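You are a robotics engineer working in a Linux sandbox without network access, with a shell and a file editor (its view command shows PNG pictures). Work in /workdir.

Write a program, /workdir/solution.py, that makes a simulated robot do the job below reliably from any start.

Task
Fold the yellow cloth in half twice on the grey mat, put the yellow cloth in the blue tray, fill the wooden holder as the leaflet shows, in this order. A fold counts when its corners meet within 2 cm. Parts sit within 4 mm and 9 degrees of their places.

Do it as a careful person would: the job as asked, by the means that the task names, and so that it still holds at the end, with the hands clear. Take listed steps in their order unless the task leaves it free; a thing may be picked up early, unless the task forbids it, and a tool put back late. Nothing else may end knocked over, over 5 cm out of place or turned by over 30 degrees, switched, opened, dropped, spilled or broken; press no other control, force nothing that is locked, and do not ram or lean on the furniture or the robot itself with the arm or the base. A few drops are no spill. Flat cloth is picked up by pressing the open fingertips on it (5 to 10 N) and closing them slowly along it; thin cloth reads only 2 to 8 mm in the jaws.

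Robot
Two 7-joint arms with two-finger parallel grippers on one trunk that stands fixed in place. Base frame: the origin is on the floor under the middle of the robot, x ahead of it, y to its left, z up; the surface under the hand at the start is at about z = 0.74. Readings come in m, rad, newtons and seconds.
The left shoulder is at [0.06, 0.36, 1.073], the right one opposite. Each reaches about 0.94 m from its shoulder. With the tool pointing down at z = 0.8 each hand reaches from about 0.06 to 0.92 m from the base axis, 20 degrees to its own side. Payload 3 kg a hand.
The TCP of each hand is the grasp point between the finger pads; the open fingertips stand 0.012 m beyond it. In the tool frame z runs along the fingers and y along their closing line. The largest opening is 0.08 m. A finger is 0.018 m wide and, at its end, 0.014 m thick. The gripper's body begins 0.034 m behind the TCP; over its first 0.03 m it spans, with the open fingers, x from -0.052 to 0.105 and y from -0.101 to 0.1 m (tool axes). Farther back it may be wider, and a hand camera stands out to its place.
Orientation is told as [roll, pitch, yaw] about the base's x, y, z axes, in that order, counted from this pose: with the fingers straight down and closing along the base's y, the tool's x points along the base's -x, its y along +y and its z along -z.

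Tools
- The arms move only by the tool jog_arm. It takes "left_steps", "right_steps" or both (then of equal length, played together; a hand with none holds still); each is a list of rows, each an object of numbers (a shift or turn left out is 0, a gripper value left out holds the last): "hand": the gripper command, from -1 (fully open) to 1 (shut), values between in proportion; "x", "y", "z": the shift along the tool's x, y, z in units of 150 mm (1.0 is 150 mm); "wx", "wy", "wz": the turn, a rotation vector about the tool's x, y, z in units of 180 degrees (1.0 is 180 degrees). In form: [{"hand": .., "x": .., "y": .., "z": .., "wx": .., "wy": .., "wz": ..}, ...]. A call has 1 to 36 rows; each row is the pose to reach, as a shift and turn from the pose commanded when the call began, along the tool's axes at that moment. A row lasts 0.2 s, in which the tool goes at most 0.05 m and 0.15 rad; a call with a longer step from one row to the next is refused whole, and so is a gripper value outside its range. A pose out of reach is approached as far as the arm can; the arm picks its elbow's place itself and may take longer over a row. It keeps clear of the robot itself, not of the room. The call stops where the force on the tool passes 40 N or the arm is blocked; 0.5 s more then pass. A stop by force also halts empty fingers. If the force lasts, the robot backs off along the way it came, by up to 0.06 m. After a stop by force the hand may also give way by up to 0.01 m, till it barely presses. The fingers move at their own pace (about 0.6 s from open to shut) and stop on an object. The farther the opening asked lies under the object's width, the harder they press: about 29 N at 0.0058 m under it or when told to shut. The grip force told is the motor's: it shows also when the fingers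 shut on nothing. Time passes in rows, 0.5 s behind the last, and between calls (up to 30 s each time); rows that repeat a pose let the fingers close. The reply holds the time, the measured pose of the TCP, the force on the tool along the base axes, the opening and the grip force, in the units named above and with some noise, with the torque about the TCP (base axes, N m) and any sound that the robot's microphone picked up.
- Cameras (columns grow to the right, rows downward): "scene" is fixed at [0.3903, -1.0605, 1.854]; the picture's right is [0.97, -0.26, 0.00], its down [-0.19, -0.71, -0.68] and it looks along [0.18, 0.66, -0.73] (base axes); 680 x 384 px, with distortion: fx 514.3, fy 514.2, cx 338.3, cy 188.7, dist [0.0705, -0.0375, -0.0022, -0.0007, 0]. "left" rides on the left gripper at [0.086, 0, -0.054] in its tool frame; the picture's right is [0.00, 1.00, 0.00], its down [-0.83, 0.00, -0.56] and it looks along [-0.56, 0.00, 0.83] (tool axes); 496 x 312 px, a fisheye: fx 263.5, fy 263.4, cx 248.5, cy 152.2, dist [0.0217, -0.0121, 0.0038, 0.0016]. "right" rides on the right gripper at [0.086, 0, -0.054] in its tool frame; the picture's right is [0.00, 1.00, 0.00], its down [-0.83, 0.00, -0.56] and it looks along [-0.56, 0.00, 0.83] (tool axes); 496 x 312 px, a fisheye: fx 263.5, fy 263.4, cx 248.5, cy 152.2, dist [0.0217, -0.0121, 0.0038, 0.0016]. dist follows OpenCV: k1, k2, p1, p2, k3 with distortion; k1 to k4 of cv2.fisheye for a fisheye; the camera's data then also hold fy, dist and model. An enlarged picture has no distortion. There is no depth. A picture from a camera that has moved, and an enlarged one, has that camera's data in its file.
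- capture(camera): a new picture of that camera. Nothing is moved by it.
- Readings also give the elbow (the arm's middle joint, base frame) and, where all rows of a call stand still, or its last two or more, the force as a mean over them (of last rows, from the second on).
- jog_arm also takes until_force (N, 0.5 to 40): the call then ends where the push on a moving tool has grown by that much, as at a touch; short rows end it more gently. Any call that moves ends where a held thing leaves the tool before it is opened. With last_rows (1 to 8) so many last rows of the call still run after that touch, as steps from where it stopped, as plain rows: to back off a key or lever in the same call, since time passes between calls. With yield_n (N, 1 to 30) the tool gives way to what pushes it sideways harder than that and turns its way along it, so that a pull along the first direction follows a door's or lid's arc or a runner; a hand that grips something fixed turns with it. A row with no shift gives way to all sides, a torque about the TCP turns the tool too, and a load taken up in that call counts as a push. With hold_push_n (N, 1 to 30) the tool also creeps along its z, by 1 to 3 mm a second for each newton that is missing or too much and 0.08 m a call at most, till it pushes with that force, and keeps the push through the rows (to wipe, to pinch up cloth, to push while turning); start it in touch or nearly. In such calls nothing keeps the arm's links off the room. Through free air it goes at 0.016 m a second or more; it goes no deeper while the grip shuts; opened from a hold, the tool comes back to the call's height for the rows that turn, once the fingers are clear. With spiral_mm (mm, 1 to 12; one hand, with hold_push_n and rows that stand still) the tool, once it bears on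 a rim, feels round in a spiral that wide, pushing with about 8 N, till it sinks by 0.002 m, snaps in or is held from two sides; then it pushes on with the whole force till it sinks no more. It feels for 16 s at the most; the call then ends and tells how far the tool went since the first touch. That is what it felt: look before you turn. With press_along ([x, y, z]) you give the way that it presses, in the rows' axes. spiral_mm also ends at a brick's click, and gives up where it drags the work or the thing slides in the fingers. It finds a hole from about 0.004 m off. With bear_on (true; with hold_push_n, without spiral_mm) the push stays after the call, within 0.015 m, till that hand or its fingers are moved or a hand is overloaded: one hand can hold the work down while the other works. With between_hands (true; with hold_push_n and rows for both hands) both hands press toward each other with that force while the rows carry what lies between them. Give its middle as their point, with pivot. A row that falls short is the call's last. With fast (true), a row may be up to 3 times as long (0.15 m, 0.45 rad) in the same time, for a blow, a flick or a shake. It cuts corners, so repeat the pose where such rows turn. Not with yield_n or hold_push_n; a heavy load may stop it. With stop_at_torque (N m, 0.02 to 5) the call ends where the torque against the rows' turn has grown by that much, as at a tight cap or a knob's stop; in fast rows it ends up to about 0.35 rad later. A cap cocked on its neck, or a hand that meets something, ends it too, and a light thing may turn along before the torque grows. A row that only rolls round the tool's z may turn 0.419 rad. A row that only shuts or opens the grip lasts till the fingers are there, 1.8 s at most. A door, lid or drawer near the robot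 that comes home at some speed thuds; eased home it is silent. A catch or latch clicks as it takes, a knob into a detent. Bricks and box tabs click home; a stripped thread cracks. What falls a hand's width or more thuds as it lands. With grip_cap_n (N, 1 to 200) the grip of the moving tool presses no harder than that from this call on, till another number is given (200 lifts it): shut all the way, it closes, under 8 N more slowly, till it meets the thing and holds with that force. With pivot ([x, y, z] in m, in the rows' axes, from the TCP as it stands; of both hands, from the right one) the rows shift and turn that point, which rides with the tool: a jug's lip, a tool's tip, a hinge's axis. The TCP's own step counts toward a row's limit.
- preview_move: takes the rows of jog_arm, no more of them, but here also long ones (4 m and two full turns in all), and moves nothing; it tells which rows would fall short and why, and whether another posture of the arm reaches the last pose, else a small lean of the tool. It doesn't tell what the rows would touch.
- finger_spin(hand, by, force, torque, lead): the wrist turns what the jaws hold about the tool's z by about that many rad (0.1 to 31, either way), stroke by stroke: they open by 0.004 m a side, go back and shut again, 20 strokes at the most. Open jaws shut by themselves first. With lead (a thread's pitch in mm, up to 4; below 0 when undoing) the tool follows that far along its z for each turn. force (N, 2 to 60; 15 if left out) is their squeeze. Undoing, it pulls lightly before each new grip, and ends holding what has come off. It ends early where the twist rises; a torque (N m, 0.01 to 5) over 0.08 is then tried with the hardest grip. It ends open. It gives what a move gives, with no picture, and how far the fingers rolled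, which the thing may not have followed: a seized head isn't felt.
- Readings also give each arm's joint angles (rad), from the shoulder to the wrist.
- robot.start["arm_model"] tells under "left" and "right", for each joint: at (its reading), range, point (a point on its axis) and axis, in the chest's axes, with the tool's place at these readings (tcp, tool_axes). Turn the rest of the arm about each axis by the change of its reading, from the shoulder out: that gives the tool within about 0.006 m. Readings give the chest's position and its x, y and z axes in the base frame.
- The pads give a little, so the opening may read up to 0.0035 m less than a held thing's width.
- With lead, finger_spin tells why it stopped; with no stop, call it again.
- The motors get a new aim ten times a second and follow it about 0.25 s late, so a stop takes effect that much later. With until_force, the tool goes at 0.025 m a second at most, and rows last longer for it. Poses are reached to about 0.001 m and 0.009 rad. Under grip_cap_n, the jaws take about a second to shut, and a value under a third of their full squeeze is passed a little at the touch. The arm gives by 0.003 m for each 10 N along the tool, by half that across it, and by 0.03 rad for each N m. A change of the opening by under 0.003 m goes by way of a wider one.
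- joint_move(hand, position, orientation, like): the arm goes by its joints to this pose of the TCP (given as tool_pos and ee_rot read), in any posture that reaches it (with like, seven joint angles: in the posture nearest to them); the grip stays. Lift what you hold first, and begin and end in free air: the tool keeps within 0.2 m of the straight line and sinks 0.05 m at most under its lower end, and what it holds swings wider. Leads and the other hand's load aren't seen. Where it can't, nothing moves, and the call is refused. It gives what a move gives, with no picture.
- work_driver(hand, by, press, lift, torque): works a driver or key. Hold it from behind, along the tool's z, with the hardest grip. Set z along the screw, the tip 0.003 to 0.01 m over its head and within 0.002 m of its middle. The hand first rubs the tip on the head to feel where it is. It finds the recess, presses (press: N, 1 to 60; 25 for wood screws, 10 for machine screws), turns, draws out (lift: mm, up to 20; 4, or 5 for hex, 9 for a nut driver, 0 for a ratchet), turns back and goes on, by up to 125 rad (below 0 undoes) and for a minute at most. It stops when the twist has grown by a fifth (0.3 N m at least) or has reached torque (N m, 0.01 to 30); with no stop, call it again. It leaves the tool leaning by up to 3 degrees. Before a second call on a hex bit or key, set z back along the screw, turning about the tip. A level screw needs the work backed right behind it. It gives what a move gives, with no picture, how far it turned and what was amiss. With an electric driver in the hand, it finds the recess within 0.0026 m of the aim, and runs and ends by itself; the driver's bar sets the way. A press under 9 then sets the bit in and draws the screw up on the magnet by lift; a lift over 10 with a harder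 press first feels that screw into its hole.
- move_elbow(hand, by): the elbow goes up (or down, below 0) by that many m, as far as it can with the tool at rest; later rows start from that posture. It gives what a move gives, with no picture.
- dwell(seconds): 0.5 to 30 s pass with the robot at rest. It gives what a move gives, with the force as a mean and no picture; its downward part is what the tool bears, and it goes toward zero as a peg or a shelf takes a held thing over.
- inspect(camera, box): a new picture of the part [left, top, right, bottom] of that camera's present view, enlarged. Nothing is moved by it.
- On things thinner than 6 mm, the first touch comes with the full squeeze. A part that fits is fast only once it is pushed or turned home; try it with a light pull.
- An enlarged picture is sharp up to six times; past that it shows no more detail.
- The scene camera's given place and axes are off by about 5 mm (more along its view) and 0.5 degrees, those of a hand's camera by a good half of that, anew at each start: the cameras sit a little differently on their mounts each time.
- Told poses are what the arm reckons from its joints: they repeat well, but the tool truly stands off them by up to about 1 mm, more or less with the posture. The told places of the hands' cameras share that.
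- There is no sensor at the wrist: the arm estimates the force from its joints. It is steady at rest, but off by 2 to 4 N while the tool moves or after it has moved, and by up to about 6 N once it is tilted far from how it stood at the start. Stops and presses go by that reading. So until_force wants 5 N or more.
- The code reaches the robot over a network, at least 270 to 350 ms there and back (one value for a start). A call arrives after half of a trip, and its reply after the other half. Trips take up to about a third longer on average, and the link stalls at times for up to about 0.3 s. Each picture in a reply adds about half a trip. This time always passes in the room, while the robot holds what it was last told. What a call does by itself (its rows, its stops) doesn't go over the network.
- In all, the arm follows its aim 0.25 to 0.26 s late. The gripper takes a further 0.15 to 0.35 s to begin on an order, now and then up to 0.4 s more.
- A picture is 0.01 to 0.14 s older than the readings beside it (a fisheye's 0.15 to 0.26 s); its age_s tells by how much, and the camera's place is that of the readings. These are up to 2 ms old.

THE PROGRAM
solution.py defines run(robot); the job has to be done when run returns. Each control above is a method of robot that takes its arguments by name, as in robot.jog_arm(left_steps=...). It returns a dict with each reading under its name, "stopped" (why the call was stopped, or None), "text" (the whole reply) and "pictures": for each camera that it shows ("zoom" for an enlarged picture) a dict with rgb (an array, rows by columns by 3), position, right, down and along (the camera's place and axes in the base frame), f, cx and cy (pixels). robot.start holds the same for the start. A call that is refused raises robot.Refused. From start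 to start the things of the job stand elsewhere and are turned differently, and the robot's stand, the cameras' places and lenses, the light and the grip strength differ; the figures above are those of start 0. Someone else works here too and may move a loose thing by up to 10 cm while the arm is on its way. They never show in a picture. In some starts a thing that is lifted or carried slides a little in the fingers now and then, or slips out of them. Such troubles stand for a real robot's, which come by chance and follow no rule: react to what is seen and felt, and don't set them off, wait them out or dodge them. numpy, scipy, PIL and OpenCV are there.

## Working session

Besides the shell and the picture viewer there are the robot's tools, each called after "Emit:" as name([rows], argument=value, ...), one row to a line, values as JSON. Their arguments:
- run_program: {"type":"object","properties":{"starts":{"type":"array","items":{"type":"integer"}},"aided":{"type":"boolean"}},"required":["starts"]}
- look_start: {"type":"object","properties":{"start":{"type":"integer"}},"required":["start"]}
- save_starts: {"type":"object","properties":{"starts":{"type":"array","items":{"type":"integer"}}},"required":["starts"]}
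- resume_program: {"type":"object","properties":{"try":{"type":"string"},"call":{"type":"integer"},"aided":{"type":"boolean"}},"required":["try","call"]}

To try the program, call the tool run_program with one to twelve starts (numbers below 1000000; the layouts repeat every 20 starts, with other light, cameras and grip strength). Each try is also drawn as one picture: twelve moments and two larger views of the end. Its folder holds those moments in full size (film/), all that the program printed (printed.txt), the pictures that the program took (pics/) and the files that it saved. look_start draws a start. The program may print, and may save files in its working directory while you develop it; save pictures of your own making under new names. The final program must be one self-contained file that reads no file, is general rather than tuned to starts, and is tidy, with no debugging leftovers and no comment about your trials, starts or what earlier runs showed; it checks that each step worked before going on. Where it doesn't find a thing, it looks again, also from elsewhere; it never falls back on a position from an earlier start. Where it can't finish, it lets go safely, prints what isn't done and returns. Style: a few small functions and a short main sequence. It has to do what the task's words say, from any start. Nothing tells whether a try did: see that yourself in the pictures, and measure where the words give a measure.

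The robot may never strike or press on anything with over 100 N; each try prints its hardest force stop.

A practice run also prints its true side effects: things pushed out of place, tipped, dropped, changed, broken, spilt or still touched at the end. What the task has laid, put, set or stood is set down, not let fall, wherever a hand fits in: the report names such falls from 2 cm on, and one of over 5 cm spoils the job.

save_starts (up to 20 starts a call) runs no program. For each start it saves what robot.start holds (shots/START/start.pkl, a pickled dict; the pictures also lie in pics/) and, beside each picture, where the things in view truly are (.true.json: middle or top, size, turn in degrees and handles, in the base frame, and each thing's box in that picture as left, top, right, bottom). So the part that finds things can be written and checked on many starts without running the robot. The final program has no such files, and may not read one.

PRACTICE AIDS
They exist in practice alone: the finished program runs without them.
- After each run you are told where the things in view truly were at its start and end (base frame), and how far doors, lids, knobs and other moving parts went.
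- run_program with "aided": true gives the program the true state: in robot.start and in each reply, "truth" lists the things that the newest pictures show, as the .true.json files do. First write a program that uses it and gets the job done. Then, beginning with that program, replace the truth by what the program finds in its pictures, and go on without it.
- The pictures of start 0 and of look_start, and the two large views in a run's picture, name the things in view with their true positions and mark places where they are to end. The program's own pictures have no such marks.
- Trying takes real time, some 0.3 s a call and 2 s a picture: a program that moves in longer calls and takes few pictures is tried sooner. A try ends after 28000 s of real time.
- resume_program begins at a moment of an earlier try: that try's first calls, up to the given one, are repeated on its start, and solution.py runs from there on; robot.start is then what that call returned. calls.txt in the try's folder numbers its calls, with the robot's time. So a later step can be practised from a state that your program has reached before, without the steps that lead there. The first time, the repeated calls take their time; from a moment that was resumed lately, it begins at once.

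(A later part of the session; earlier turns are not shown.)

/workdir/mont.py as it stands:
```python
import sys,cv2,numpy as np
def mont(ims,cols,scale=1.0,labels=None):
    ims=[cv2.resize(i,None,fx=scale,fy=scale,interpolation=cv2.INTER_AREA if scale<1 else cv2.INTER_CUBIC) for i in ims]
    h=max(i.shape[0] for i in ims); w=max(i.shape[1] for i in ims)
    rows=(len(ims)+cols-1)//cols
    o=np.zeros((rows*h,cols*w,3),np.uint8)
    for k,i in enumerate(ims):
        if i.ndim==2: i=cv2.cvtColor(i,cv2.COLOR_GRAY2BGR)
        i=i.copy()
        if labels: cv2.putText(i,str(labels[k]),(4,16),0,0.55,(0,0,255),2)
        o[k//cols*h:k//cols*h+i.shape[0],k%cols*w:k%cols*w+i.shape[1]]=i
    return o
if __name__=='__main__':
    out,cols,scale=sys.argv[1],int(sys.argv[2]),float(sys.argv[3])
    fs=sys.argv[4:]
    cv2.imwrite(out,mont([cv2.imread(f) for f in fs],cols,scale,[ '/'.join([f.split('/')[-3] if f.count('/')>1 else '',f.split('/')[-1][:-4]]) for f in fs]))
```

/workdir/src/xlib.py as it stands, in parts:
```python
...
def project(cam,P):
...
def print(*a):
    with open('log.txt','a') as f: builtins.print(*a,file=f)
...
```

Emit:
run_program(starts=[1000,1001,1002,1003,1004,1005,1006,1007,1008,1009,1012,1019], aided=true)

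```text
start 1000: the program ran to its end; ended at 53 s after 36 calls; force stops 0; side effects: none; picture: runs/015_start1000/film.png
truly, at the start (base frame, m): yellow cloth middle [0.63, 0.098, 0.755], its own corners [[0.652, 0.12, 0.741], [0.682, 0.06, 0.741], [0.52, 0.056, 0.741], [0.588, 0.225, 0.743]], 27% lying open; grey mat top [0.78, 0.045, 0.74], turned -90.0 degrees; cloth tray top [0.591, 0.393, 0.744], turned -106.0 degrees; finger cot jar middle [0.632, -0.468, 0.769], turned -78.0 degrees; cleaner bottle middle [0.516, -0.148, 0.79], turned -97.0 degrees; oil bottle middle [0.49, -0.287, 0.787], turned -133.0 degrees; dusting brush middle [0.547, -0.328, 0.787], turned -91.0 degrees; deburring stone middle [0.575, -0.149, 0.777], turned -40.0 degrees; wooden holder middle [0.705, -0.285, 0.754], turned -90.0 degrees; blue tray middle [0.591, 0.393, 0.754], turned -106.0 degrees
truly, at the end (base frame, m): yellow cloth middle [0.63, 0.098, 0.755], its own corners [[0.652, 0.12, 0.741], [0.682, 0.06, 0.741], [0.52, 0.056, 0.741], [0.588, 0.225, 0.743]], 27% lying open; grey mat top [0.78, 0.045, 0.74], turned -90.0 degrees; cloth tray top [0.591, 0.393, 0.744], turned -106.0 degrees; finger cot jar middle [0.632, -0.468, 0.769], turned -78.0 degrees; cleaner bottle middle [0.516, -0.148, 0.79], turned -97.0 degrees; oil bottle middle [0.49, -0.287, 0.787], turned -133.0 degrees; dusting brush middle [0.547, -0.328, 0.787], turned -91.0 degrees; deburring stone middle [0.575, -0.149, 0.777], turned -40.0 degrees; wooden holder middle [0.705, -0.285, 0.754], turned -90.0 degrees; leaflet middle [0.964, -0.347, 0.873], turned -80.0 degrees; blue tray middle [0.591, 0.393, 0.754], turned -106.0 degrees

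start 1001: the program ran to its end; ended at 59 s after 36 calls; force stops 0; side effects: none; picture: runs/015_start1001/film.png
truly, at the start (base frame, m): yellow cloth middle [0.671, 0.027, 0.755], its own corners [[0.684, 0.049, 0.741], [0.73, -0.003, 0.741], [0.573, -0.042, 0.741], [0.593, 0.153, 0.741]], 33% lying open; grey mat top [0.83, 0.045, 0.74], turned -90.0 degrees; cloth tray top [0.809, 0.371, 0.744], turned -60.0 degrees; finger cot jar middle [0.766, -0.073, 0.769], turned 50.0 degrees; cleaner bottle middle [0.549, -0.289, 0.79], turned 106.0 degrees; oil bottle middle [0.519, -0.123, 0.787], turned -96.0 degrees; dusting brush middle [0.633, -0.369, 0.787], turned -100.0 degrees; deburring stone middle [0.546, -0.211, 0.777], turned -104.0 degrees; wooden holder middle [0.755, -0.285, 0.754], turned -90.0 degrees; leaflet middle [0.969, -0.244, 0.873], turned -76.0 degrees
truly, at the end (base frame, m): yellow cloth middle [0.671, 0.027, 0.755], its own corners [[0.684, 0.049, 0.741], [0.73, -0.003, 0.741], [0.573, -0.042, 0.741], [0.593, 0.153, 0.741]], 33% lying open; grey mat top [0.83, 0.045, 0.74], turned -90.0 degrees; cloth tray top [0.809, 0.371, 0.744], turned -60.0 degrees; finger cot jar middle [0.766, -0.073, 0.769], turned 50.0 degrees; cleaner bottle middle [0.549, -0.289, 0.79], turned 106.0 degrees; oil bottle middle [0.519, -0.123, 0.787], turned -96.0 degrees; dusting brush middle [0.633, -0.369, 0.787], turned -100.0 degrees; deburring stone middle [0.546, -0.211, 0.777], turned -104.0 degrees; wooden holder middle [0.755, -0.285, 0.754], turned -90.0 degrees; leaflet middle [0.969, -0.244, 0.873], turned -76.0 degrees

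start 1002: the program ran to its end; ended at 52 s after 36 calls; force stops 0; side effects: none; picture: runs/015_start1002/film.png
truly, at the start (base frame, m): yellow cloth middle [0.775, 0.117, 0.758], its own corners [[0.789, 0.141, 0.745], [0.832, 0.084, 0.741], [0.676, 0.083, 0.741], [0.699, 0.249, 0.742]], 34% lying open; grey mat top [0.93, 0.095, 0.74], turned -90.0 degrees; cloth tray top [0.784, 0.411, 0.744], turned -67.0 degrees; finger cot jar middle [0.678, -0.414, 0.769], turned 155.0 degrees; cleaner bottle middle [0.667, -0.159, 0.79], turned 149.0 degrees; oil bottle middle [0.81, -0.374, 0.787], turned -108.0 degrees; dusting brush middle [0.653, -0.237, 0.787], turned -105.0 degrees; deburring stone middle [0.745, -0.16, 0.777], turned -38.0 degrees; blue tray middle [0.784, 0.411, 0.754], turned -67.0 degrees
truly, at the end (base frame, m): yellow cloth middle [0.775, 0.117, 0.758], its own corners [[0.789, 0.141, 0.745], [0.832, 0.084, 0.741], [0.676, 0.083, 0.741], [0.699, 0.249, 0.742]], 34% lying open; grey mat top [0.93, 0.095, 0.74], turned -90.0 degrees; cloth tray top [0.784, 0.411, 0.744], turned -67.0 degrees; finger cot jar middle [0.678, -0.414, 0.769], turned 155.0 degrees; cleaner bottle middle [0.667, -0.159, 0.79], turned 149.0 degrees; oil bottle middle [0.81, -0.374, 0.787], turned -108.0 degrees; dusting brush middle [0.653, -0.237, 0.787], turned -105.0 degrees; deburring stone middle [0.745, -0.16, 0.777], turned -38.0 degrees; wooden holder middle [0.855, -0.235, 0.754], turned -90.0 degrees; leaflet middle [1.071, -0.171, 0.873], turned -76.0 degrees

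start 1003: the program ran to its end; ended at 57 s after 36 calls; force stops 0; side effects: none; picture: runs/015_start1003/film.png
truly, at the start (base frame, m): yellow cloth middle [0.722, 0.027, 0.757], its own corners [[0.718, 0.045, 0.741], [0.781, 0.016, 0.741], [0.678, -0.082, 0.741], [0.595, 0.093, 0.742]], 31% lying open; grey mat top [0.88, 0.045, 0.74], turned -90.0 degrees; cloth tray top [0.845, 0.363, 0.744], turned -110.0 degrees; finger cot jar middle [0.654, -0.267, 0.769], turned 81.0 degrees; cleaner bottle middle [0.592, -0.069, 0.79], turned -98.0 degrees; oil bottle middle [0.709, -0.173, 0.787], turned 44.0 degrees; dusting brush middle [0.686, -0.36, 0.787], turned -86.0 degrees; deburring stone middle [0.594, -0.198, 0.777], turned -65.0 degrees; blue tray middle [0.845, 0.363, 0.754], turned -110.0 degrees; wooden holder middle [0.805, -0.285, 0.754], turned -90.0 degrees
truly, at the end (base frame, m): yellow cloth middle [0.722, 0.027, 0.757], its own corners [[0.718, 0.045, 0.741], [0.781, 0.016, 0.741], [0.678, -0.082, 0.741], [0.595, 0.093, 0.742]], 31% lying open; grey mat top [0.88, 0.045, 0.74], turned -90.0 degrees; cloth tray top [0.845, 0.363, 0.744], turned -110.0 degrees; finger cot jar middle [0.654, -0.267, 0.769], turned 81.0 degrees; cleaner bottle middle [0.592, -0.069, 0.79], turned -98.0 degrees; oil bottle middle [0.709, -0.173, 0.787], turned 44.0 degrees; dusting brush middle [0.686, -0.36, 0.787], turned -86.0 degrees; deburring stone middle [0.594, -0.198, 0.777], turned -65.0 degrees; wooden holder middle [0.805, -0.285, 0.754], turned -90.0 degrees; leaflet middle [1.056, -0.201, 0.873], turned -75.0 degrees

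start 1004: the program ran to its end; ended at 57 s after 36 calls; force stops 0; side effects: none; picture: runs/015_start1004/film.png
truly, at the start (base frame, m): yellow cloth middle [0.791, 0.09, 0.76], its own corners [[0.798, 0.121, 0.743], [0.859, 0.069, 0.741], [0.714, 0.002, 0.741], [0.701, 0.204, 0.741]], 32% lying open; grey mat top [0.93, 0.095, 0.74], turned -90.0 degrees; cloth tray top [0.787, 0.4, 0.744], turned -93.0 degrees; finger cot jar middle [0.867, -0.399, 0.769], turned -125.0 degrees; cleaner bottle middle [0.632, -0.199, 0.79], turned -25.0 degrees; oil bottle middle [0.695, -0.168, 0.787], turned 44.0 degrees; dusting brush middle [0.741, -0.327, 0.787], turned -81.0 degrees; deburring stone middle [0.787, -0.079, 0.777], turned -64.0 degrees; wooden holder middle [0.855, -0.235, 0.754], turned -90.0 degrees
truly, at the end (base frame, m): yellow cloth middle [0.791, 0.09, 0.76], its own corners [[0.798, 0.121, 0.743], [0.859, 0.069, 0.741], [0.714, 0.002, 0.741], [0.701, 0.204, 0.741]], 32% lying open; grey mat top [0.93, 0.095, 0.74], turned -90.0 degrees; cloth tray top [0.787, 0.4, 0.744], turned -93.0 degrees; finger cot jar middle [0.867, -0.399, 0.769], turned -125.0 degrees; cleaner bottle middle [0.632, -0.199, 0.79], turned -25.0 degrees; oil bottle middle [0.695, -0.168, 0.787], turned 44.0 degrees; dusting brush middle [0.741, -0.327, 0.787], turned -81.0 degrees; deburring stone middle [0.787, -0.079, 0.777], turned -64.0 degrees; wooden holder middle [0.855, -0.235, 0.754], turned -90.0 degrees; leaflet middle [1.09, -0.119, 0.873], turned -88.0 degrees

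start 1005: the program ran to its end; ended at 56 s after 36 calls; force stops 0; side effects: none; picture: runs/015_start1005/film.png
truly, at the start (base frame, m): yellow cloth middle [0.725, 0.081, 0.757], its own corners [[0.713, 0.114, 0.745], [0.777, 0.083, 0.741], [0.685, -0.024, 0.741], [0.592, 0.135, 0.742]], 30% lying open; grey mat top [0.83, 0.045, 0.74], turned -90.0 degrees; cloth tray top [0.794, 0.265, 0.744], turned -90.0 degrees; finger cot jar middle [0.604, -0.414, 0.769], turned -152.0 degrees; cleaner bottle middle [0.625, -0.064, 0.79], turned 98.0 degrees; oil bottle middle [0.596, -0.239, 0.787], turned 154.0 degrees; dusting brush middle [0.55, -0.321, 0.787], turned -109.0 degrees; deburring stone middle [0.652, -0.243, 0.777], turned -70.0 degrees; blue tray middle [0.794, 0.265, 0.754], turned -90.0 degrees
truly, at the end (base frame, m): yellow cloth middle [0.725, 0.081, 0.757], its own corners [[0.713, 0.114, 0.745], [0.777, 0.083, 0.741], [0.685, -0.024, 0.741], [0.592, 0.135, 0.742]], 30% lying open; grey mat top [0.83, 0.045, 0.74], turned -90.0 degrees; cloth tray top [0.794, 0.265, 0.744], turned -90.0 degrees; finger cot jar middle [0.604, -0.414, 0.769], turned -152.0 degrees; cleaner bottle middle [0.625, -0.064, 0.79], turned 98.0 degrees; oil bottle middle [0.596, -0.239, 0.787], turned 154.0 degrees; dusting brush middle [0.55, -0.321, 0.787], turned -109.0 degrees; deburring stone middle [0.652, -0.243, 0.777], turned -70.0 degrees; wooden holder middle [0.755, -0.285, 0.754], turned -90.0 degrees; leaflet middle [1.038, -0.18, 0.873], turned -98.0 degrees

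start 1006: the program ran to its end; ended at 56 s after 36 calls; force stops 0; side effects: none; picture: runs/015_start1006/film.png
truly, at the start (base frame, m): yellow cloth middle [0.64, 0.078, 0.758], its own corners [[0.64, 0.116, 0.741], [0.697, 0.065, 0.741], [0.604, -0.036, 0.741], [0.52, 0.16, 0.741]], 31% lying open; grey mat top [0.78, 0.045, 0.74], turned -90.0 degrees; cloth tray top [0.605, 0.34, 0.744], turned -59.0 degrees; finger cot jar middle [0.555, -0.152, 0.769], turned 34.0 degrees; cleaner bottle middle [0.673, -0.115, 0.79], turned -2.0 degrees; oil bottle middle [0.476, -0.438, 0.787], turned 72.0 degrees; dusting brush middle [0.514, -0.22, 0.787], turned -96.0 degrees; deburring stone middle [0.593, -0.254, 0.777], turned -91.0 degrees; wooden holder middle [0.705, -0.285, 0.754], turned -90.0 degrees; blue tray middle [0.605, 0.34, 0.754], turned -59.0 degrees
truly, at the end (base frame, m): yellow cloth middle [0.64, 0.078, 0.758], its own corners [[0.64, 0.116, 0.741], [0.697, 0.065, 0.741], [0.604, -0.036, 0.741], [0.52, 0.16, 0.741]], 31% lying open; grey mat top [0.78, 0.045, 0.74], turned -90.0 degrees; cloth tray top [0.605, 0.34, 0.744], turned -59.0 degrees; finger cot jar middle [0.555, -0.152, 0.769], turned 34.0 degrees; cleaner bottle middle [0.673, -0.115, 0.79], turned -2.0 degrees; oil bottle middle [0.476, -0.438, 0.787], turned 72.0 degrees; dusting brush middle [0.514, -0.22, 0.787], turned -96.0 degrees; deburring stone middle [0.593, -0.254, 0.777], turned -91.0 degrees; wooden holder middle [0.705, -0.285, 0.754], turned -90.0 degrees; leaflet middle [0.965, -0.359, 0.873], turned -91.0 degrees; blue tray middle [0.605, 0.34, 0.754], turned -59.0 degrees

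start 1007: the program ran to its end; ended at 53 s after 36 calls; force stops 0; side effects: none; picture: runs/015_start1007/film.png
truly, at the start (base frame, m): yellow cloth middle [0.714, 0.106, 0.758], its own corners [[0.72, 0.129, 0.743], [0.766, 0.077, 0.741], [0.625, 0.044, 0.741], [0.611, 0.206, 0.742]], 29% lying open; grey mat top [0.88, 0.045, 0.74], turned -90.0 degrees; cloth tray top [0.828, 0.415, 0.744], turned -122.0 degrees; finger cot jar middle [0.589, -0.444, 0.769], turned 74.0 degrees; cleaner bottle middle [0.813, -0.14, 0.79], turned 68.0 degrees; oil bottle middle [0.731, -0.444, 0.787], turned 56.0 degrees; dusting brush middle [0.674, -0.264, 0.787], turned -123.0 degrees; deburring stone middle [0.719, -0.153, 0.777], turned -35.0 degrees; wooden holder middle [0.805, -0.285, 0.754], turned -90.0 degrees
truly, at the end (base frame, m): yellow cloth middle [0.714, 0.106, 0.758], its own corners [[0.72, 0.129, 0.743], [0.766, 0.077, 0.741], [0.625, 0.044, 0.741], [0.611, 0.206, 0.742]], 29% lying open; grey mat top [0.88, 0.045, 0.74], turned -90.0 degrees; cloth tray top [0.828, 0.415, 0.744], turned -122.0 degrees; finger cot jar middle [0.589, -0.444, 0.769], turned 74.0 degrees; cleaner bottle middle [0.813, -0.14, 0.79], turned 68.0 degrees; oil bottle middle [0.731, -0.444, 0.787], turned 56.0 degrees; dusting brush middle [0.674, -0.264, 0.787], turned -123.0 degrees; deburring stone middle [0.719, -0.153, 0.777], turned -35.0 degrees; wooden holder middle [0.805, -0.285, 0.754], turned -90.0 degrees; leaflet middle [1.049, -0.162, 0.873], turned -88.0 degrees

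start 1008: the program ran to its end; ended at 56 s after 36 calls; force stops 0; side effects: none; picture: runs/015_start1008/film.png
truly, at the start (base frame, m): yellow cloth middle [0.729, 0.059, 0.759], its own corners [[0.727, 0.076, 0.741], [0.78, 0.031, 0.741], [0.643, -0.009, 0.741], [0.636, 0.174, 0.742]], 32% lying open; grey mat top [0.88, -0.005, 0.74], turned -90.0 degrees; cloth tray top [0.856, 0.309, 0.744], turned -110.0 degrees; finger cot jar middle [0.745, -0.555, 0.769], turned 74.0 degrees; cleaner bottle middle [0.795, -0.193, 0.79], turned -109.0 degrees; oil bottle middle [0.703, -0.251, 0.787], turned -80.0 degrees; dusting brush middle [0.63, -0.351, 0.787], turned -70.0 degrees; deburring stone middle [0.635, -0.225, 0.777], turned -59.0 degrees
truly, at the end (base frame, m): yellow cloth middle [0.729, 0.059, 0.759], its own corners [[0.727, 0.076, 0.741], [0.78, 0.031, 0.741], [0.643, -0.009, 0.741], [0.636, 0.174, 0.742]], 32% lying open; grey mat top [0.88, -0.005, 0.74], turned -90.0 degrees; cloth tray top [0.856, 0.309, 0.744], turned -110.0 degrees; finger cot jar middle [0.745, -0.555, 0.769], turned 74.0 degrees; cleaner bottle middle [0.795, -0.193, 0.79], turned -109.0 degrees; oil bottle middle [0.703, -0.251, 0.787], turned -80.0 degrees; dusting brush middle [0.63, -0.351, 0.787], turned -70.0 degrees; deburring stone middle [0.635, -0.225, 0.777], turned -59.0 degrees; wooden holder middle [0.805, -0.335, 0.754], turned -90.0 degrees; leaflet middle [1.083, -0.224, 0.873], turned -81.0 degrees

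start 1009: the program ran to its end; ended at 56 s after 36 calls; force stops 0; side effects: none; picture: runs/015_start1009/film.png
truly, at the start (base frame, m): yellow cloth middle [0.693, -0.011, 0.757], its own corners [[0.691, 0.01, 0.741], [0.748, -0.035, 0.741], [0.619, -0.102, 0.741], [0.586, 0.083, 0.741]], 30% lying open; grey mat top [0.88, -0.005, 0.74], turned -90.0 degrees; cloth tray top [0.846, 0.258, 0.744], turned -127.0 degrees; finger cot jar middle [0.668, -0.165, 0.769], turned 146.0 degrees; cleaner bottle middle [0.66, -0.432, 0.79], turned 107.0 degrees; oil bottle middle [0.577, -0.155, 0.787], turned -97.0 degrees; dusting brush middle [0.647, -0.345, 0.787], turned -59.0 degrees; deburring stone middle [0.67, -0.302, 0.777], turned -38.0 degrees
truly, at the end (base frame, m): yellow cloth middle [0.693, -0.011, 0.757], its own corners [[0.691, 0.01, 0.741], [0.748, -0.035, 0.741], [0.619, -0.102, 0.741], [0.586, 0.083, 0.741]], 30% lying open; grey mat top [0.88, -0.005, 0.74], turned -90.0 degrees; cloth tray top [0.846, 0.258, 0.744], turned -127.0 degrees; finger cot jar middle [0.668, -0.165, 0.769], turned 146.0 degrees; cleaner bottle middle [0.66, -0.432, 0.79], turned 107.0 degrees; oil bottle middle [0.577, -0.155, 0.787], turned -97.0 degrees; dusting brush middle [0.647, -0.345, 0.787], turned -59.0 degrees; deburring stone middle [0.67, -0.302, 0.777], turned -38.0 degrees; wooden holder middle [0.805, -0.335, 0.754], turned -90.0 degrees; leaflet middle [1.051, -0.3, 0.873], turned -90.0 degrees

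start 1012: the program ran to its end; ended at 57 s after 36 calls; force stops 0; side effects: none; picture: runs/015_start1012/film.png
truly, at the start (base frame, m): yellow cloth middle [0.711, 0.052, 0.759], its own corners [[0.722, 0.07, 0.743], [0.762, 0.008, 0.741], [0.62, -0.003, 0.741], [0.635, 0.169, 0.742]], 27% lying open; grey mat top [0.83, -0.005, 0.74], turned -90.0 degrees; cloth tray top [0.773, 0.286, 0.744], turned -117.0 degrees; finger cot jar middle [0.751, -0.512, 0.769], turned -23.0 degrees; cleaner bottle middle [0.692, -0.118, 0.79], turned -15.0 degrees; oil bottle middle [0.53, -0.118, 0.787], turned -54.0 degrees; dusting brush middle [0.63, -0.419, 0.787], turned -73.0 degrees; deburring stone middle [0.709, -0.173, 0.777], turned -43.0 degrees; blue tray middle [0.773, 0.286, 0.754], turned -117.0 degrees; wooden holder middle [0.755, -0.335, 0.754], turned -90.0 degrees
truly, at the end (base frame, m): yellow cloth middle [0.711, 0.052, 0.759], its own corners [[0.722, 0.07, 0.743], [0.762, 0.008, 0.741], [0.62, -0.003, 0.741], [0.635, 0.169, 0.742]], 27% lying open; grey mat top [0.83, -0.005, 0.74], turned -90.0 degrees; cloth tray top [0.773, 0.286, 0.744], turned -117.0 degrees; finger cot jar middle [0.751, -0.512, 0.769], turned -23.0 degrees; cleaner bottle middle [0.692, -0.118, 0.79], turned -15.0 degrees; oil bottle middle [0.53, -0.118, 0.787], turned -54.0 degrees; dusting brush middle [0.63, -0.419, 0.787], turned -73.0 degrees; deburring stone middle [0.709, -0.173, 0.777], turned -43.0 degrees; wooden holder middle [0.755, -0.335, 0.754], turned -90.0 degrees; leaflet middle [0.995, -0.211, 0.873], turned -72.0 degrees

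start 1019: the program ran to its end; ended at 55 s after 36 calls; force stops 0; side effects: none; picture: runs/015_start1019/film.png
truly, at the start (base frame, m): yellow cloth middle [0.671, 0.134, 0.756], its own corners [[0.673, 0.147, 0.741], [0.726, 0.101, 0.741], [0.581, 0.062, 0.741], [0.579, 0.25, 0.742]], 31% lying open; grey mat top [0.83, 0.095, 0.74], turned -90.0 degrees; cloth tray top [0.609, 0.399, 0.744], turned -90.0 degrees; finger cot jar middle [0.673, 0.001, 0.769], turned 28.0 degrees; cleaner bottle middle [0.599, -0.38, 0.79], turned 5.0 degrees; oil bottle middle [0.605, -0.175, 0.787], turned -165.0 degrees; dusting brush middle [0.632, -0.301, 0.787], turned -110.0 degrees; deburring stone middle [0.619, -0.226, 0.777], turned -85.0 degrees; wooden holder middle [0.755, -0.235, 0.754], turned -90.0 degrees; blue tray middle [0.609, 0.399, 0.754], turned -90.0 degrees
truly, at the end (base frame, m): yellow cloth middle [0.671, 0.134, 0.756], its own corners [[0.673, 0.147, 0.741], [0.726, 0.101, 0.741], [0.581, 0.062, 0.741], [0.579, 0.25, 0.742]], 31% lying open; grey mat top [0.83, 0.095, 0.74], turned -90.0 degrees; cloth tray top [0.609, 0.399, 0.744], turned -90.0 degrees; finger cot jar middle [0.673, 0.001, 0.769], turned 28.0 degrees; cleaner bottle middle [0.599, -0.38, 0.79], turned 5.0 degrees; oil bottle middle [0.605, -0.175, 0.787], turned -165.0 degrees; dusting brush middle [0.632, -0.301, 0.787], turned -110.0 degrees; deburring stone middle [0.619, -0.226, 0.777], turned -85.0 degrees; wooden holder middle [0.755, -0.235, 0.754], turned -90.0 degrees; leaflet middle [0.956, -0.285, 0.873], turned -97.0 degrees; blue tray middle [0.609, 0.399, 0.754], turned -90.0 degrees
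```

```bash
cd /workdir && cat > ld.py <<'EOF'
import pickle,glob,cv2,numpy as np
from mont import mont
np.set_printoptions(precision=4,suppress=True,linewidth=200)
DS={int(f.split('start')[1][:4]):pickle.load(open(f,'rb')) for f in sorted(glob.glob('/workdir/runs/015_*/data.pkl'))}
def bgr(p): return cv2.cvtColor(p['rgb'] if isinstance(p,dict) else p,cv2.COLOR_RGB2BGR)
NAMES=('finger cot jar','cleaner bottle','oil bottle','dusting brush','deburring stone')
EOF
python3 - <<'EOF'
from ld import *
D,T=DS[1001]
ks=['s1l','s1r','s2l','s2r','openright','shutright','holder0','holder1']+[n+'0' for n in NAMES]+['dusting brush1','oil bottle1']
print({k:D[k]['rgb'].shape for k in ks[4:6]}, {k:v for k,v in D['s1l'].items() if k!='rgb'})
cv2.imwrite('v/a.png',mont([bgr(D[k])[:312] if 'shut' not in k else cv2.resize(bgr(D[k]),(340,312)) for k in ks],3,1,ks))
EOF
```

```text
{'openright': (496, 496, 3), 'shutright': (496, 496, 3)} {'position': array([0.4311, 0.3009, 1.1746]), 'right': array([-0.0008,  1.    , -0.0034]), 'down': array([0.9441, 0.0019, 0.3297]), 'along': array([ 0.3297, -0.003 , -0.9441]), 'f': 263.5, 'cx': 248.5, 'cy': 152.2, 'fy': 263.4, 'dist': array([ 0.0217, -0.0121,  0.0038,  0.0016]), 'model': 'fisheye', 'age_s': 0.208, 'tool': (array([0.4999, 0.3001, 1.1007]), array([[-0.9664,  0.0002, -0.2571],
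       [ 0.0019,  1.    , -0.0065],
       [ 0.2571, -0.0068, -0.9664]])), 'w': 0.0801}
```

View /workdir/v/a.png

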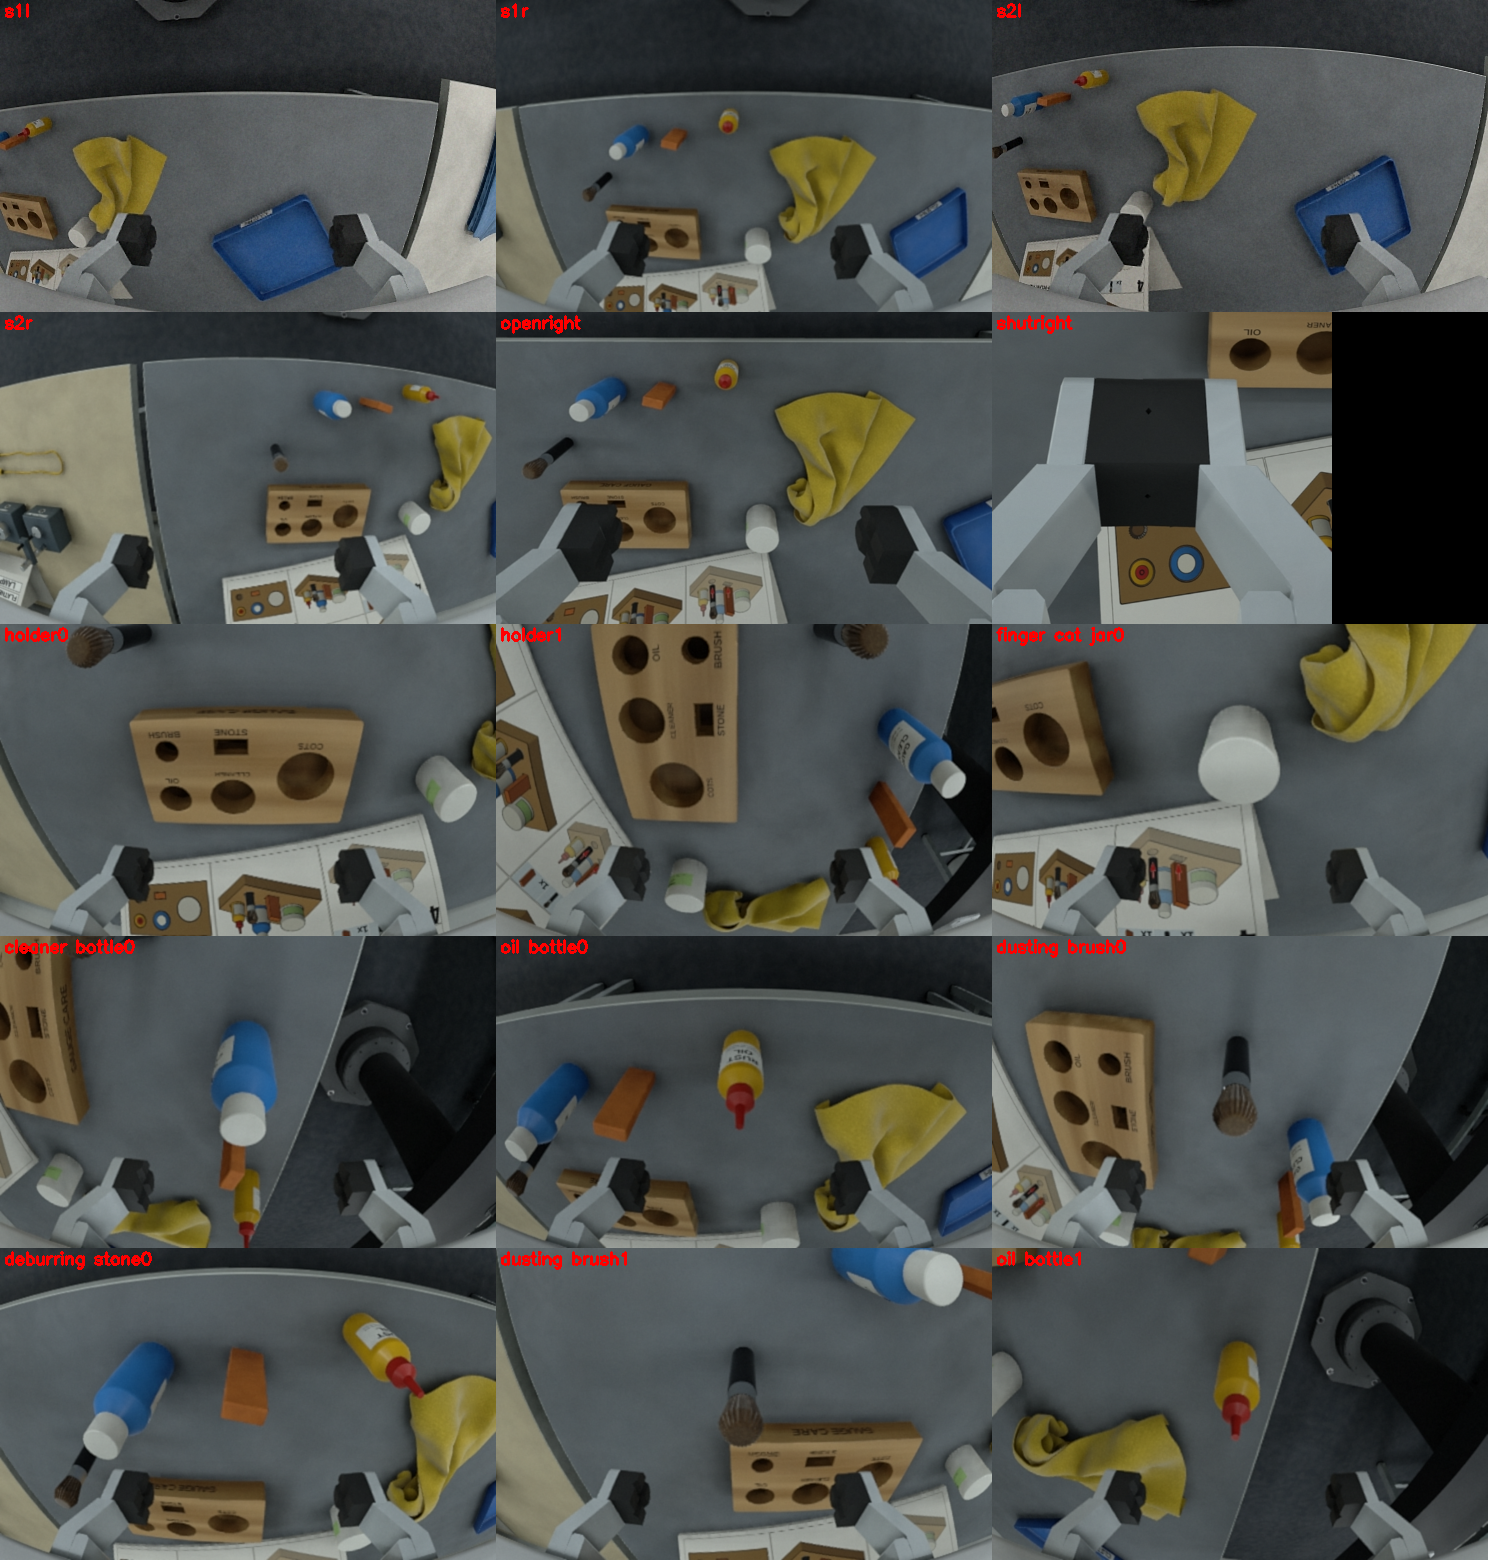

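```bash
cd /workdir && python3 - <<'EOF'
from ld import *
import sys; sys.path.insert(0,'src')
from xlib import project
for s,(D,T) in DS.items():
    x0=T['grey mat']['top'][0]-.34
    G=np.stack(np.meshgrid(np.arange(x0+.02,x0+.3,.005),np.arange(-.5,.6,.005),[.74]),-1).reshape(-1,3)
    o=[]
    for k in ('s1l','s2l','s1r','s2r','holder0','oil bottle0','oil bottle1'):
        c=D[k]; uv=project(c,G).round().astype(int); m=(uv[:,0]>=0)&(uv[:,0]<496)&(uv[:,1]>=0)&(uv[:,1]<220)
        o.append(np.median(c['rgb'][uv[m,1],uv[m,0]],0).astype(int))
    print(s,*o,D['s1l']['f'],D['s1r']['f'],D['s1r']['cx'],D['s1r']['cy'])
cv2.imwrite('v/a.png',mont([bgr(D[k])[150:400] for s,(D,T) in DS.items() for k in ('openright',)],3,1,list(DS)))
EOF
```

```text
1000 [65 72 74] [74 81 82] [80 83 82] [86 87 81] [91 92 87] [82 83 83] [84 84 79] 263.5 263.5 248.5 152.2
1001 [88 90 83] [81 83 80] [78 86 86] [83 90 84] [80 86 82] [73 79 78] [71 77 72] 263.5 263.5 248.5 152.2
1002 [103 106 105] [86 93 89] [106 104 101] [93 87 81] [100  90  77] [83 77 68] [85 81 77] 263.5 263.5 248.5 152.2
1003 [112 120 121] [103 111 113] [ 94 101 104] [92 98 96] [89 94 90] [84 89 79] [92 97 98] 263.5 263.5 248.5 152.2
1004 [ 89  98 107] [ 97 106 117] [ 90  97 105] [ 95 101 105] [107 111 108] [ 95 100 101] [101 106 110] 263.5 263.5 248.5 152.2
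1005 [90 89 85] [84 84 81] [74 78 74] [76 80 72] [80 84 76] [75 79 75] [75 77 70] 263.5 263.5 248.5 152.2
1006 [75 82 81] [68 74 72] [69 76 76] [84 89 84] [69 75 71] [76 81 81] [73 77 76] 263.5 263.5 248.5 152.2
1007 [92 98 94] [ 95 101  97] [ 93 100  97] [ 95 101  96] [94 99 89] [88 92 79] [91 97 92] 263.5 263.5 248.5 152.2
1008 [118 121 116] [117 121 116] [114 113 106] [113 112 101] [111 108  95] [103 102  92] [117 114 106] 263.5 263.5 248.5 152.2
1009 [93 97 95] [89 93 92] [82 88 86] [84 90 86] [76 81 78] [72 76 75] [77 81 79] 263.5 263.5 248.5 152.2
1012 [72 78 75] [77 82 81] [94 96 93] [86 87 80] [94 92 82] [86 87 83] [80 80 76] 263.5 263.5 248.5 152.2
1019 [74 80 78] [82 89 87] [71 73 71] [75 74 69] [75 74 69] [73 71 68] [90 88 83] 263.5 263.5 248.5 152.2
```

View /workdir/v/a.png

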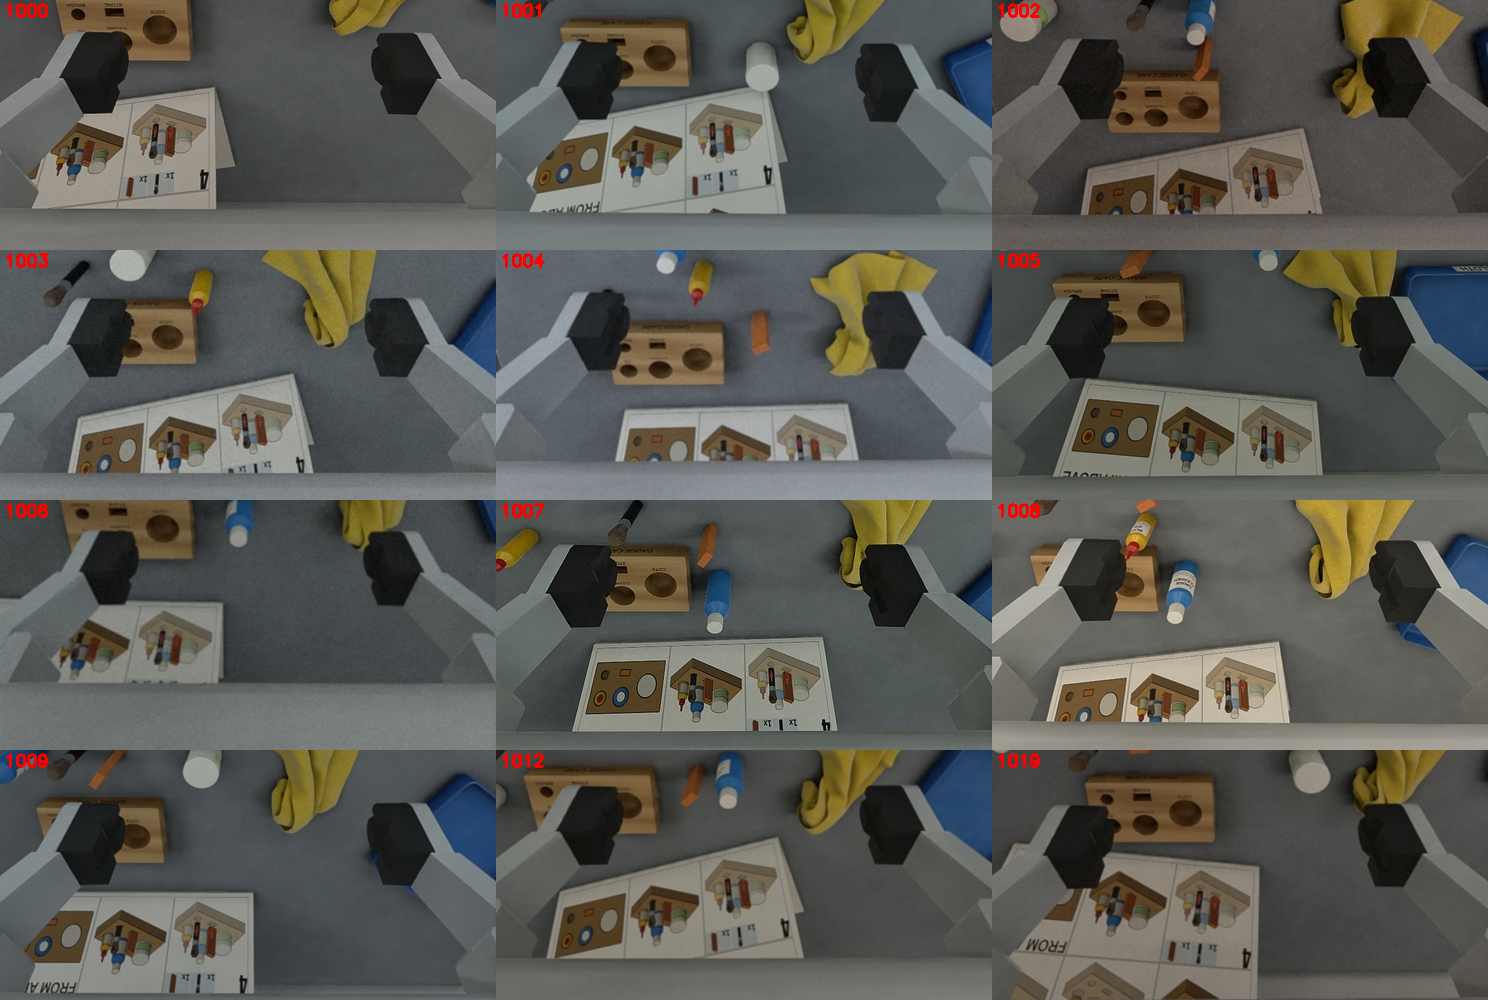

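```bash
cd /workdir && python3 - <<'EOF'
from ld import *
import sys; sys.path.insert(0,'src')
from xlib import project
ims=[]
for s in (1001,1008):
    D,T=DS[s]; c=np.array(T['wooden holder']['centre'])
    xs=c[0]+np.arange(.07,-.07,-.00033);ys=c[1]+np.arange(.11,-.11,-.00033)
    uv=project(D['holder0'],np.stack(np.broadcast_arrays(xs[:,None],ys[None],0.768),-1)).astype(np.float32)
    ims.append(cv2.remap(bgr(D['holder0']),uv[...,0],uv[...,1],cv2.INTER_CUBIC))
for s in (1007,):
  for k in('openright','shutright'):
    D,T=DS[s]; c=D[k]; p,R=c['tool']; w=c['w']/2
    S=4 if k=='openright' else 1.3
    im=cv2.resize(bgr(c),None,fx=S,fy=S,interpolation=cv2.INTER_CUBIC); im=(255*(im/255)**.6).astype(np.uint8)
    for sg in(1,-1):
        P=np.array([(.009,sg*w,.012),(.009,sg*(w+.0075),.012),(.009,sg*(w+.0075),-.006),(-.009,sg*(w+.0075),-.006),(-.009,sg*w,-.006)])
        uv=(project(c,p+P@R.T)+.5)*S-.5
        cv2.polylines(im,[uv.round().astype(np.int32)],False,(0,0,255),1)
    ims.append(im[740:1170,60:700] if S==4 else im[80:510])
cv2.imwrite('v/a.png',mont(ims,2,1))
EOF
```

```text
(no output)
```

View /workdir/v/a.png

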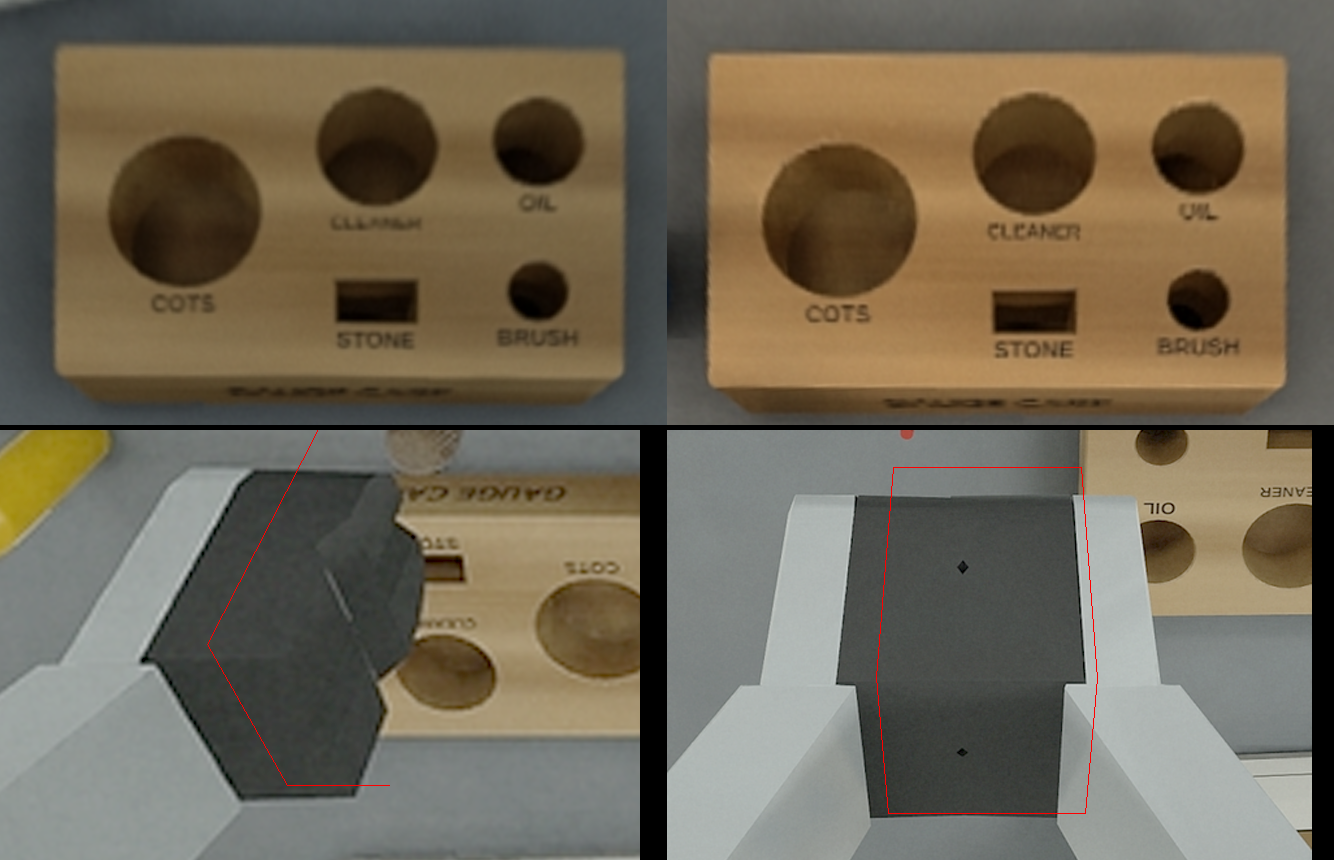

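```bash
cd /workdir && cat > cal.py <<'EOF'
from ld import *
import sys; sys.path.insert(0,'src')
from xlib import project,Rot
from scipy.optimize import least_squares
from scipy.ndimage import map_coordinates,gaussian_filter
def corr(c,q):
    c=dict(c); p,R=c['tool']; D=R@Rot.from_rotvec(q[3:]).as_matrix()@R.T
    c['position']=c['position']+R@q[:3]
    for k in('right','down','along'): c[k]=D@c[k]
    return c
G0=np.array([0,.051,.026, .0215,-.0125,.020, .023,-.066,.015, -.027,-.066,.010, -.030,-.012,.007,.0135])
def model(G):
    a=np.linspace(0,2*np.pi,24,endpoint=False); U=np.c_[np.cos(a),np.sin(a)]; P=[];N=[]
    for i in range(4): P.append(G[3*i:3*i+2]+U*G[3*i+2]); N.append(U)
    for n in((1,0),(-1,0),(0,1),(0,-1)):
        n=np.array(n); t=n[::-1]; P.append(G[12:14]+(n+np.linspace(-.7,.7,4)[:,None]*t)*G[14:16]); N.append(np.tile(n,(4,1)))
    return np.vstack(P),np.vstack(N)
def p3(P,c): return np.concatenate([P+c,np.full(P.shape[:-1]+(1,),.768)],-1)
def targets(c,q,cen,G,rng):
    P,N=model(G); t=np.linspace(-rng,rng,41); uv=project(corr(c,q),p3(P[:,None]+N[:,None]*t[:,None],cen))
    im=gaussian_filter(c['rgb'][...,0].astype(float),.6)
    v=map_coordinates(im,[uv[...,1],uv[...,0]],order=3,cval=np.nan); g=np.gradient(v,axis=1)
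    ok=~np.isnan(g).any(1)&(uv[:,20,1]<215); i=np.nan_to_num(g).argmax(1); ok&=(i>1)&(i<39)
    u=uv[np.arange(len(i)),i]; T=project(corr(c,q),p3(P+N[:,::-1]*[1e-3,-1e-3],cen))-uv[:,20]; n=T[:,::-1]*[1,-1]
    return ok,u,n/np.linalg.norm(n,axis=1)[:,None]
if __name__=='__main__':
    Q={s:np.zeros(6) for s in DS}; G=G0.copy()
    def res(s,q,G,TG):
        D,T=DS[s]; cen=np.array(T['wooden holder']['centre'][:2]); P,_=model(G)
        return np.concatenate([((project(corr(D[k],q),p3(P,cen))-u)*n).sum(1)[ok] for k,(ok,u,n) in TG.items()])
    for rng in(.009,.005,.003,.002):
        TGs={}
        for s,(D,T) in DS.items():
            cen=np.array(T['wooden holder']['centre'][:2])
            TG=TGs[s]={k:targets(c,Q[s],cen,G,rng) for k,c in D.items() if k[-1] in '01r'}
            r=least_squares(lambda q:res(s,q,G,TG),Q[s],loss='cauchy',f_scale=.5,x_scale=1e-3); Q[s]=r.x
            if rng==.002: print(s,np.round(r.x[:3]*1e3,1),np.round(np.degrees(r.x[3:]),2),np.median(abs(r.fun)).round(2),len(r.fun))
        G=least_squares(lambda G:np.concatenate([res(s,Q[s],G,TGs[s]) for s in DS]),G,loss='cauchy',f_scale=.5,x_scale=1e-3).x
    print(G*1e3); pickle.dump(Q,open('Q.pkl','wb'))
EOF
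time python3 cal.py
```

```text
1000 [-4.3  0.   0.2] [ 0.1  -0.1  -0.07] 0.28 714
1001 [ 1.4  2.8 -1.7] [ 0.26  0.02 -0.22] 0.24 572
1002 [-1.3  0.2 -1.4] [-0.23 -0.03  0.41] 0.46 599
1003 [ 2.8  1.6 -0.3] [0.2  0.06 0.08] 0.2 519
1004 [ 2.   0.9 -1.1] [ 0.03 -0.12  0.36] 0.27 645
1005 [1.2 3.  0.8] [-0.25  0.2  -0.1 ] 0.18 675
1006 [ 2.8 -0.9 -6.8] [-0.01 -0.36 -0.19] 0.31 740
1007 [-1.9  1.1  0.9] [-0.34  0.11  0.01] 0.41 654
1008 [-4.4 -1.8  0.1] [ 0.1   0.34 -0.27] 0.46 644
1009 [2.3 0.8 3.3] [-0.03 -0.41  0.01] 0.26 513
1012 [-1.1  2.2 -1.9] [-0.16 -0.56  0.03] 0.33 741
1019 [-0.6  1.4  2.4] [-0.42  0.49  0.1 ] 0.18 664
[ -0.2819  51.9078  25.3134  21.6632 -12.0486  19.9867  23.6368 -65.9515  14.9913 -26.3441 -65.9394   9.8784 -30.2801 -12.0696   6.9712  13.5174]
real	0m8.700s
user	0m10.247s
sys	0m0.599s
```

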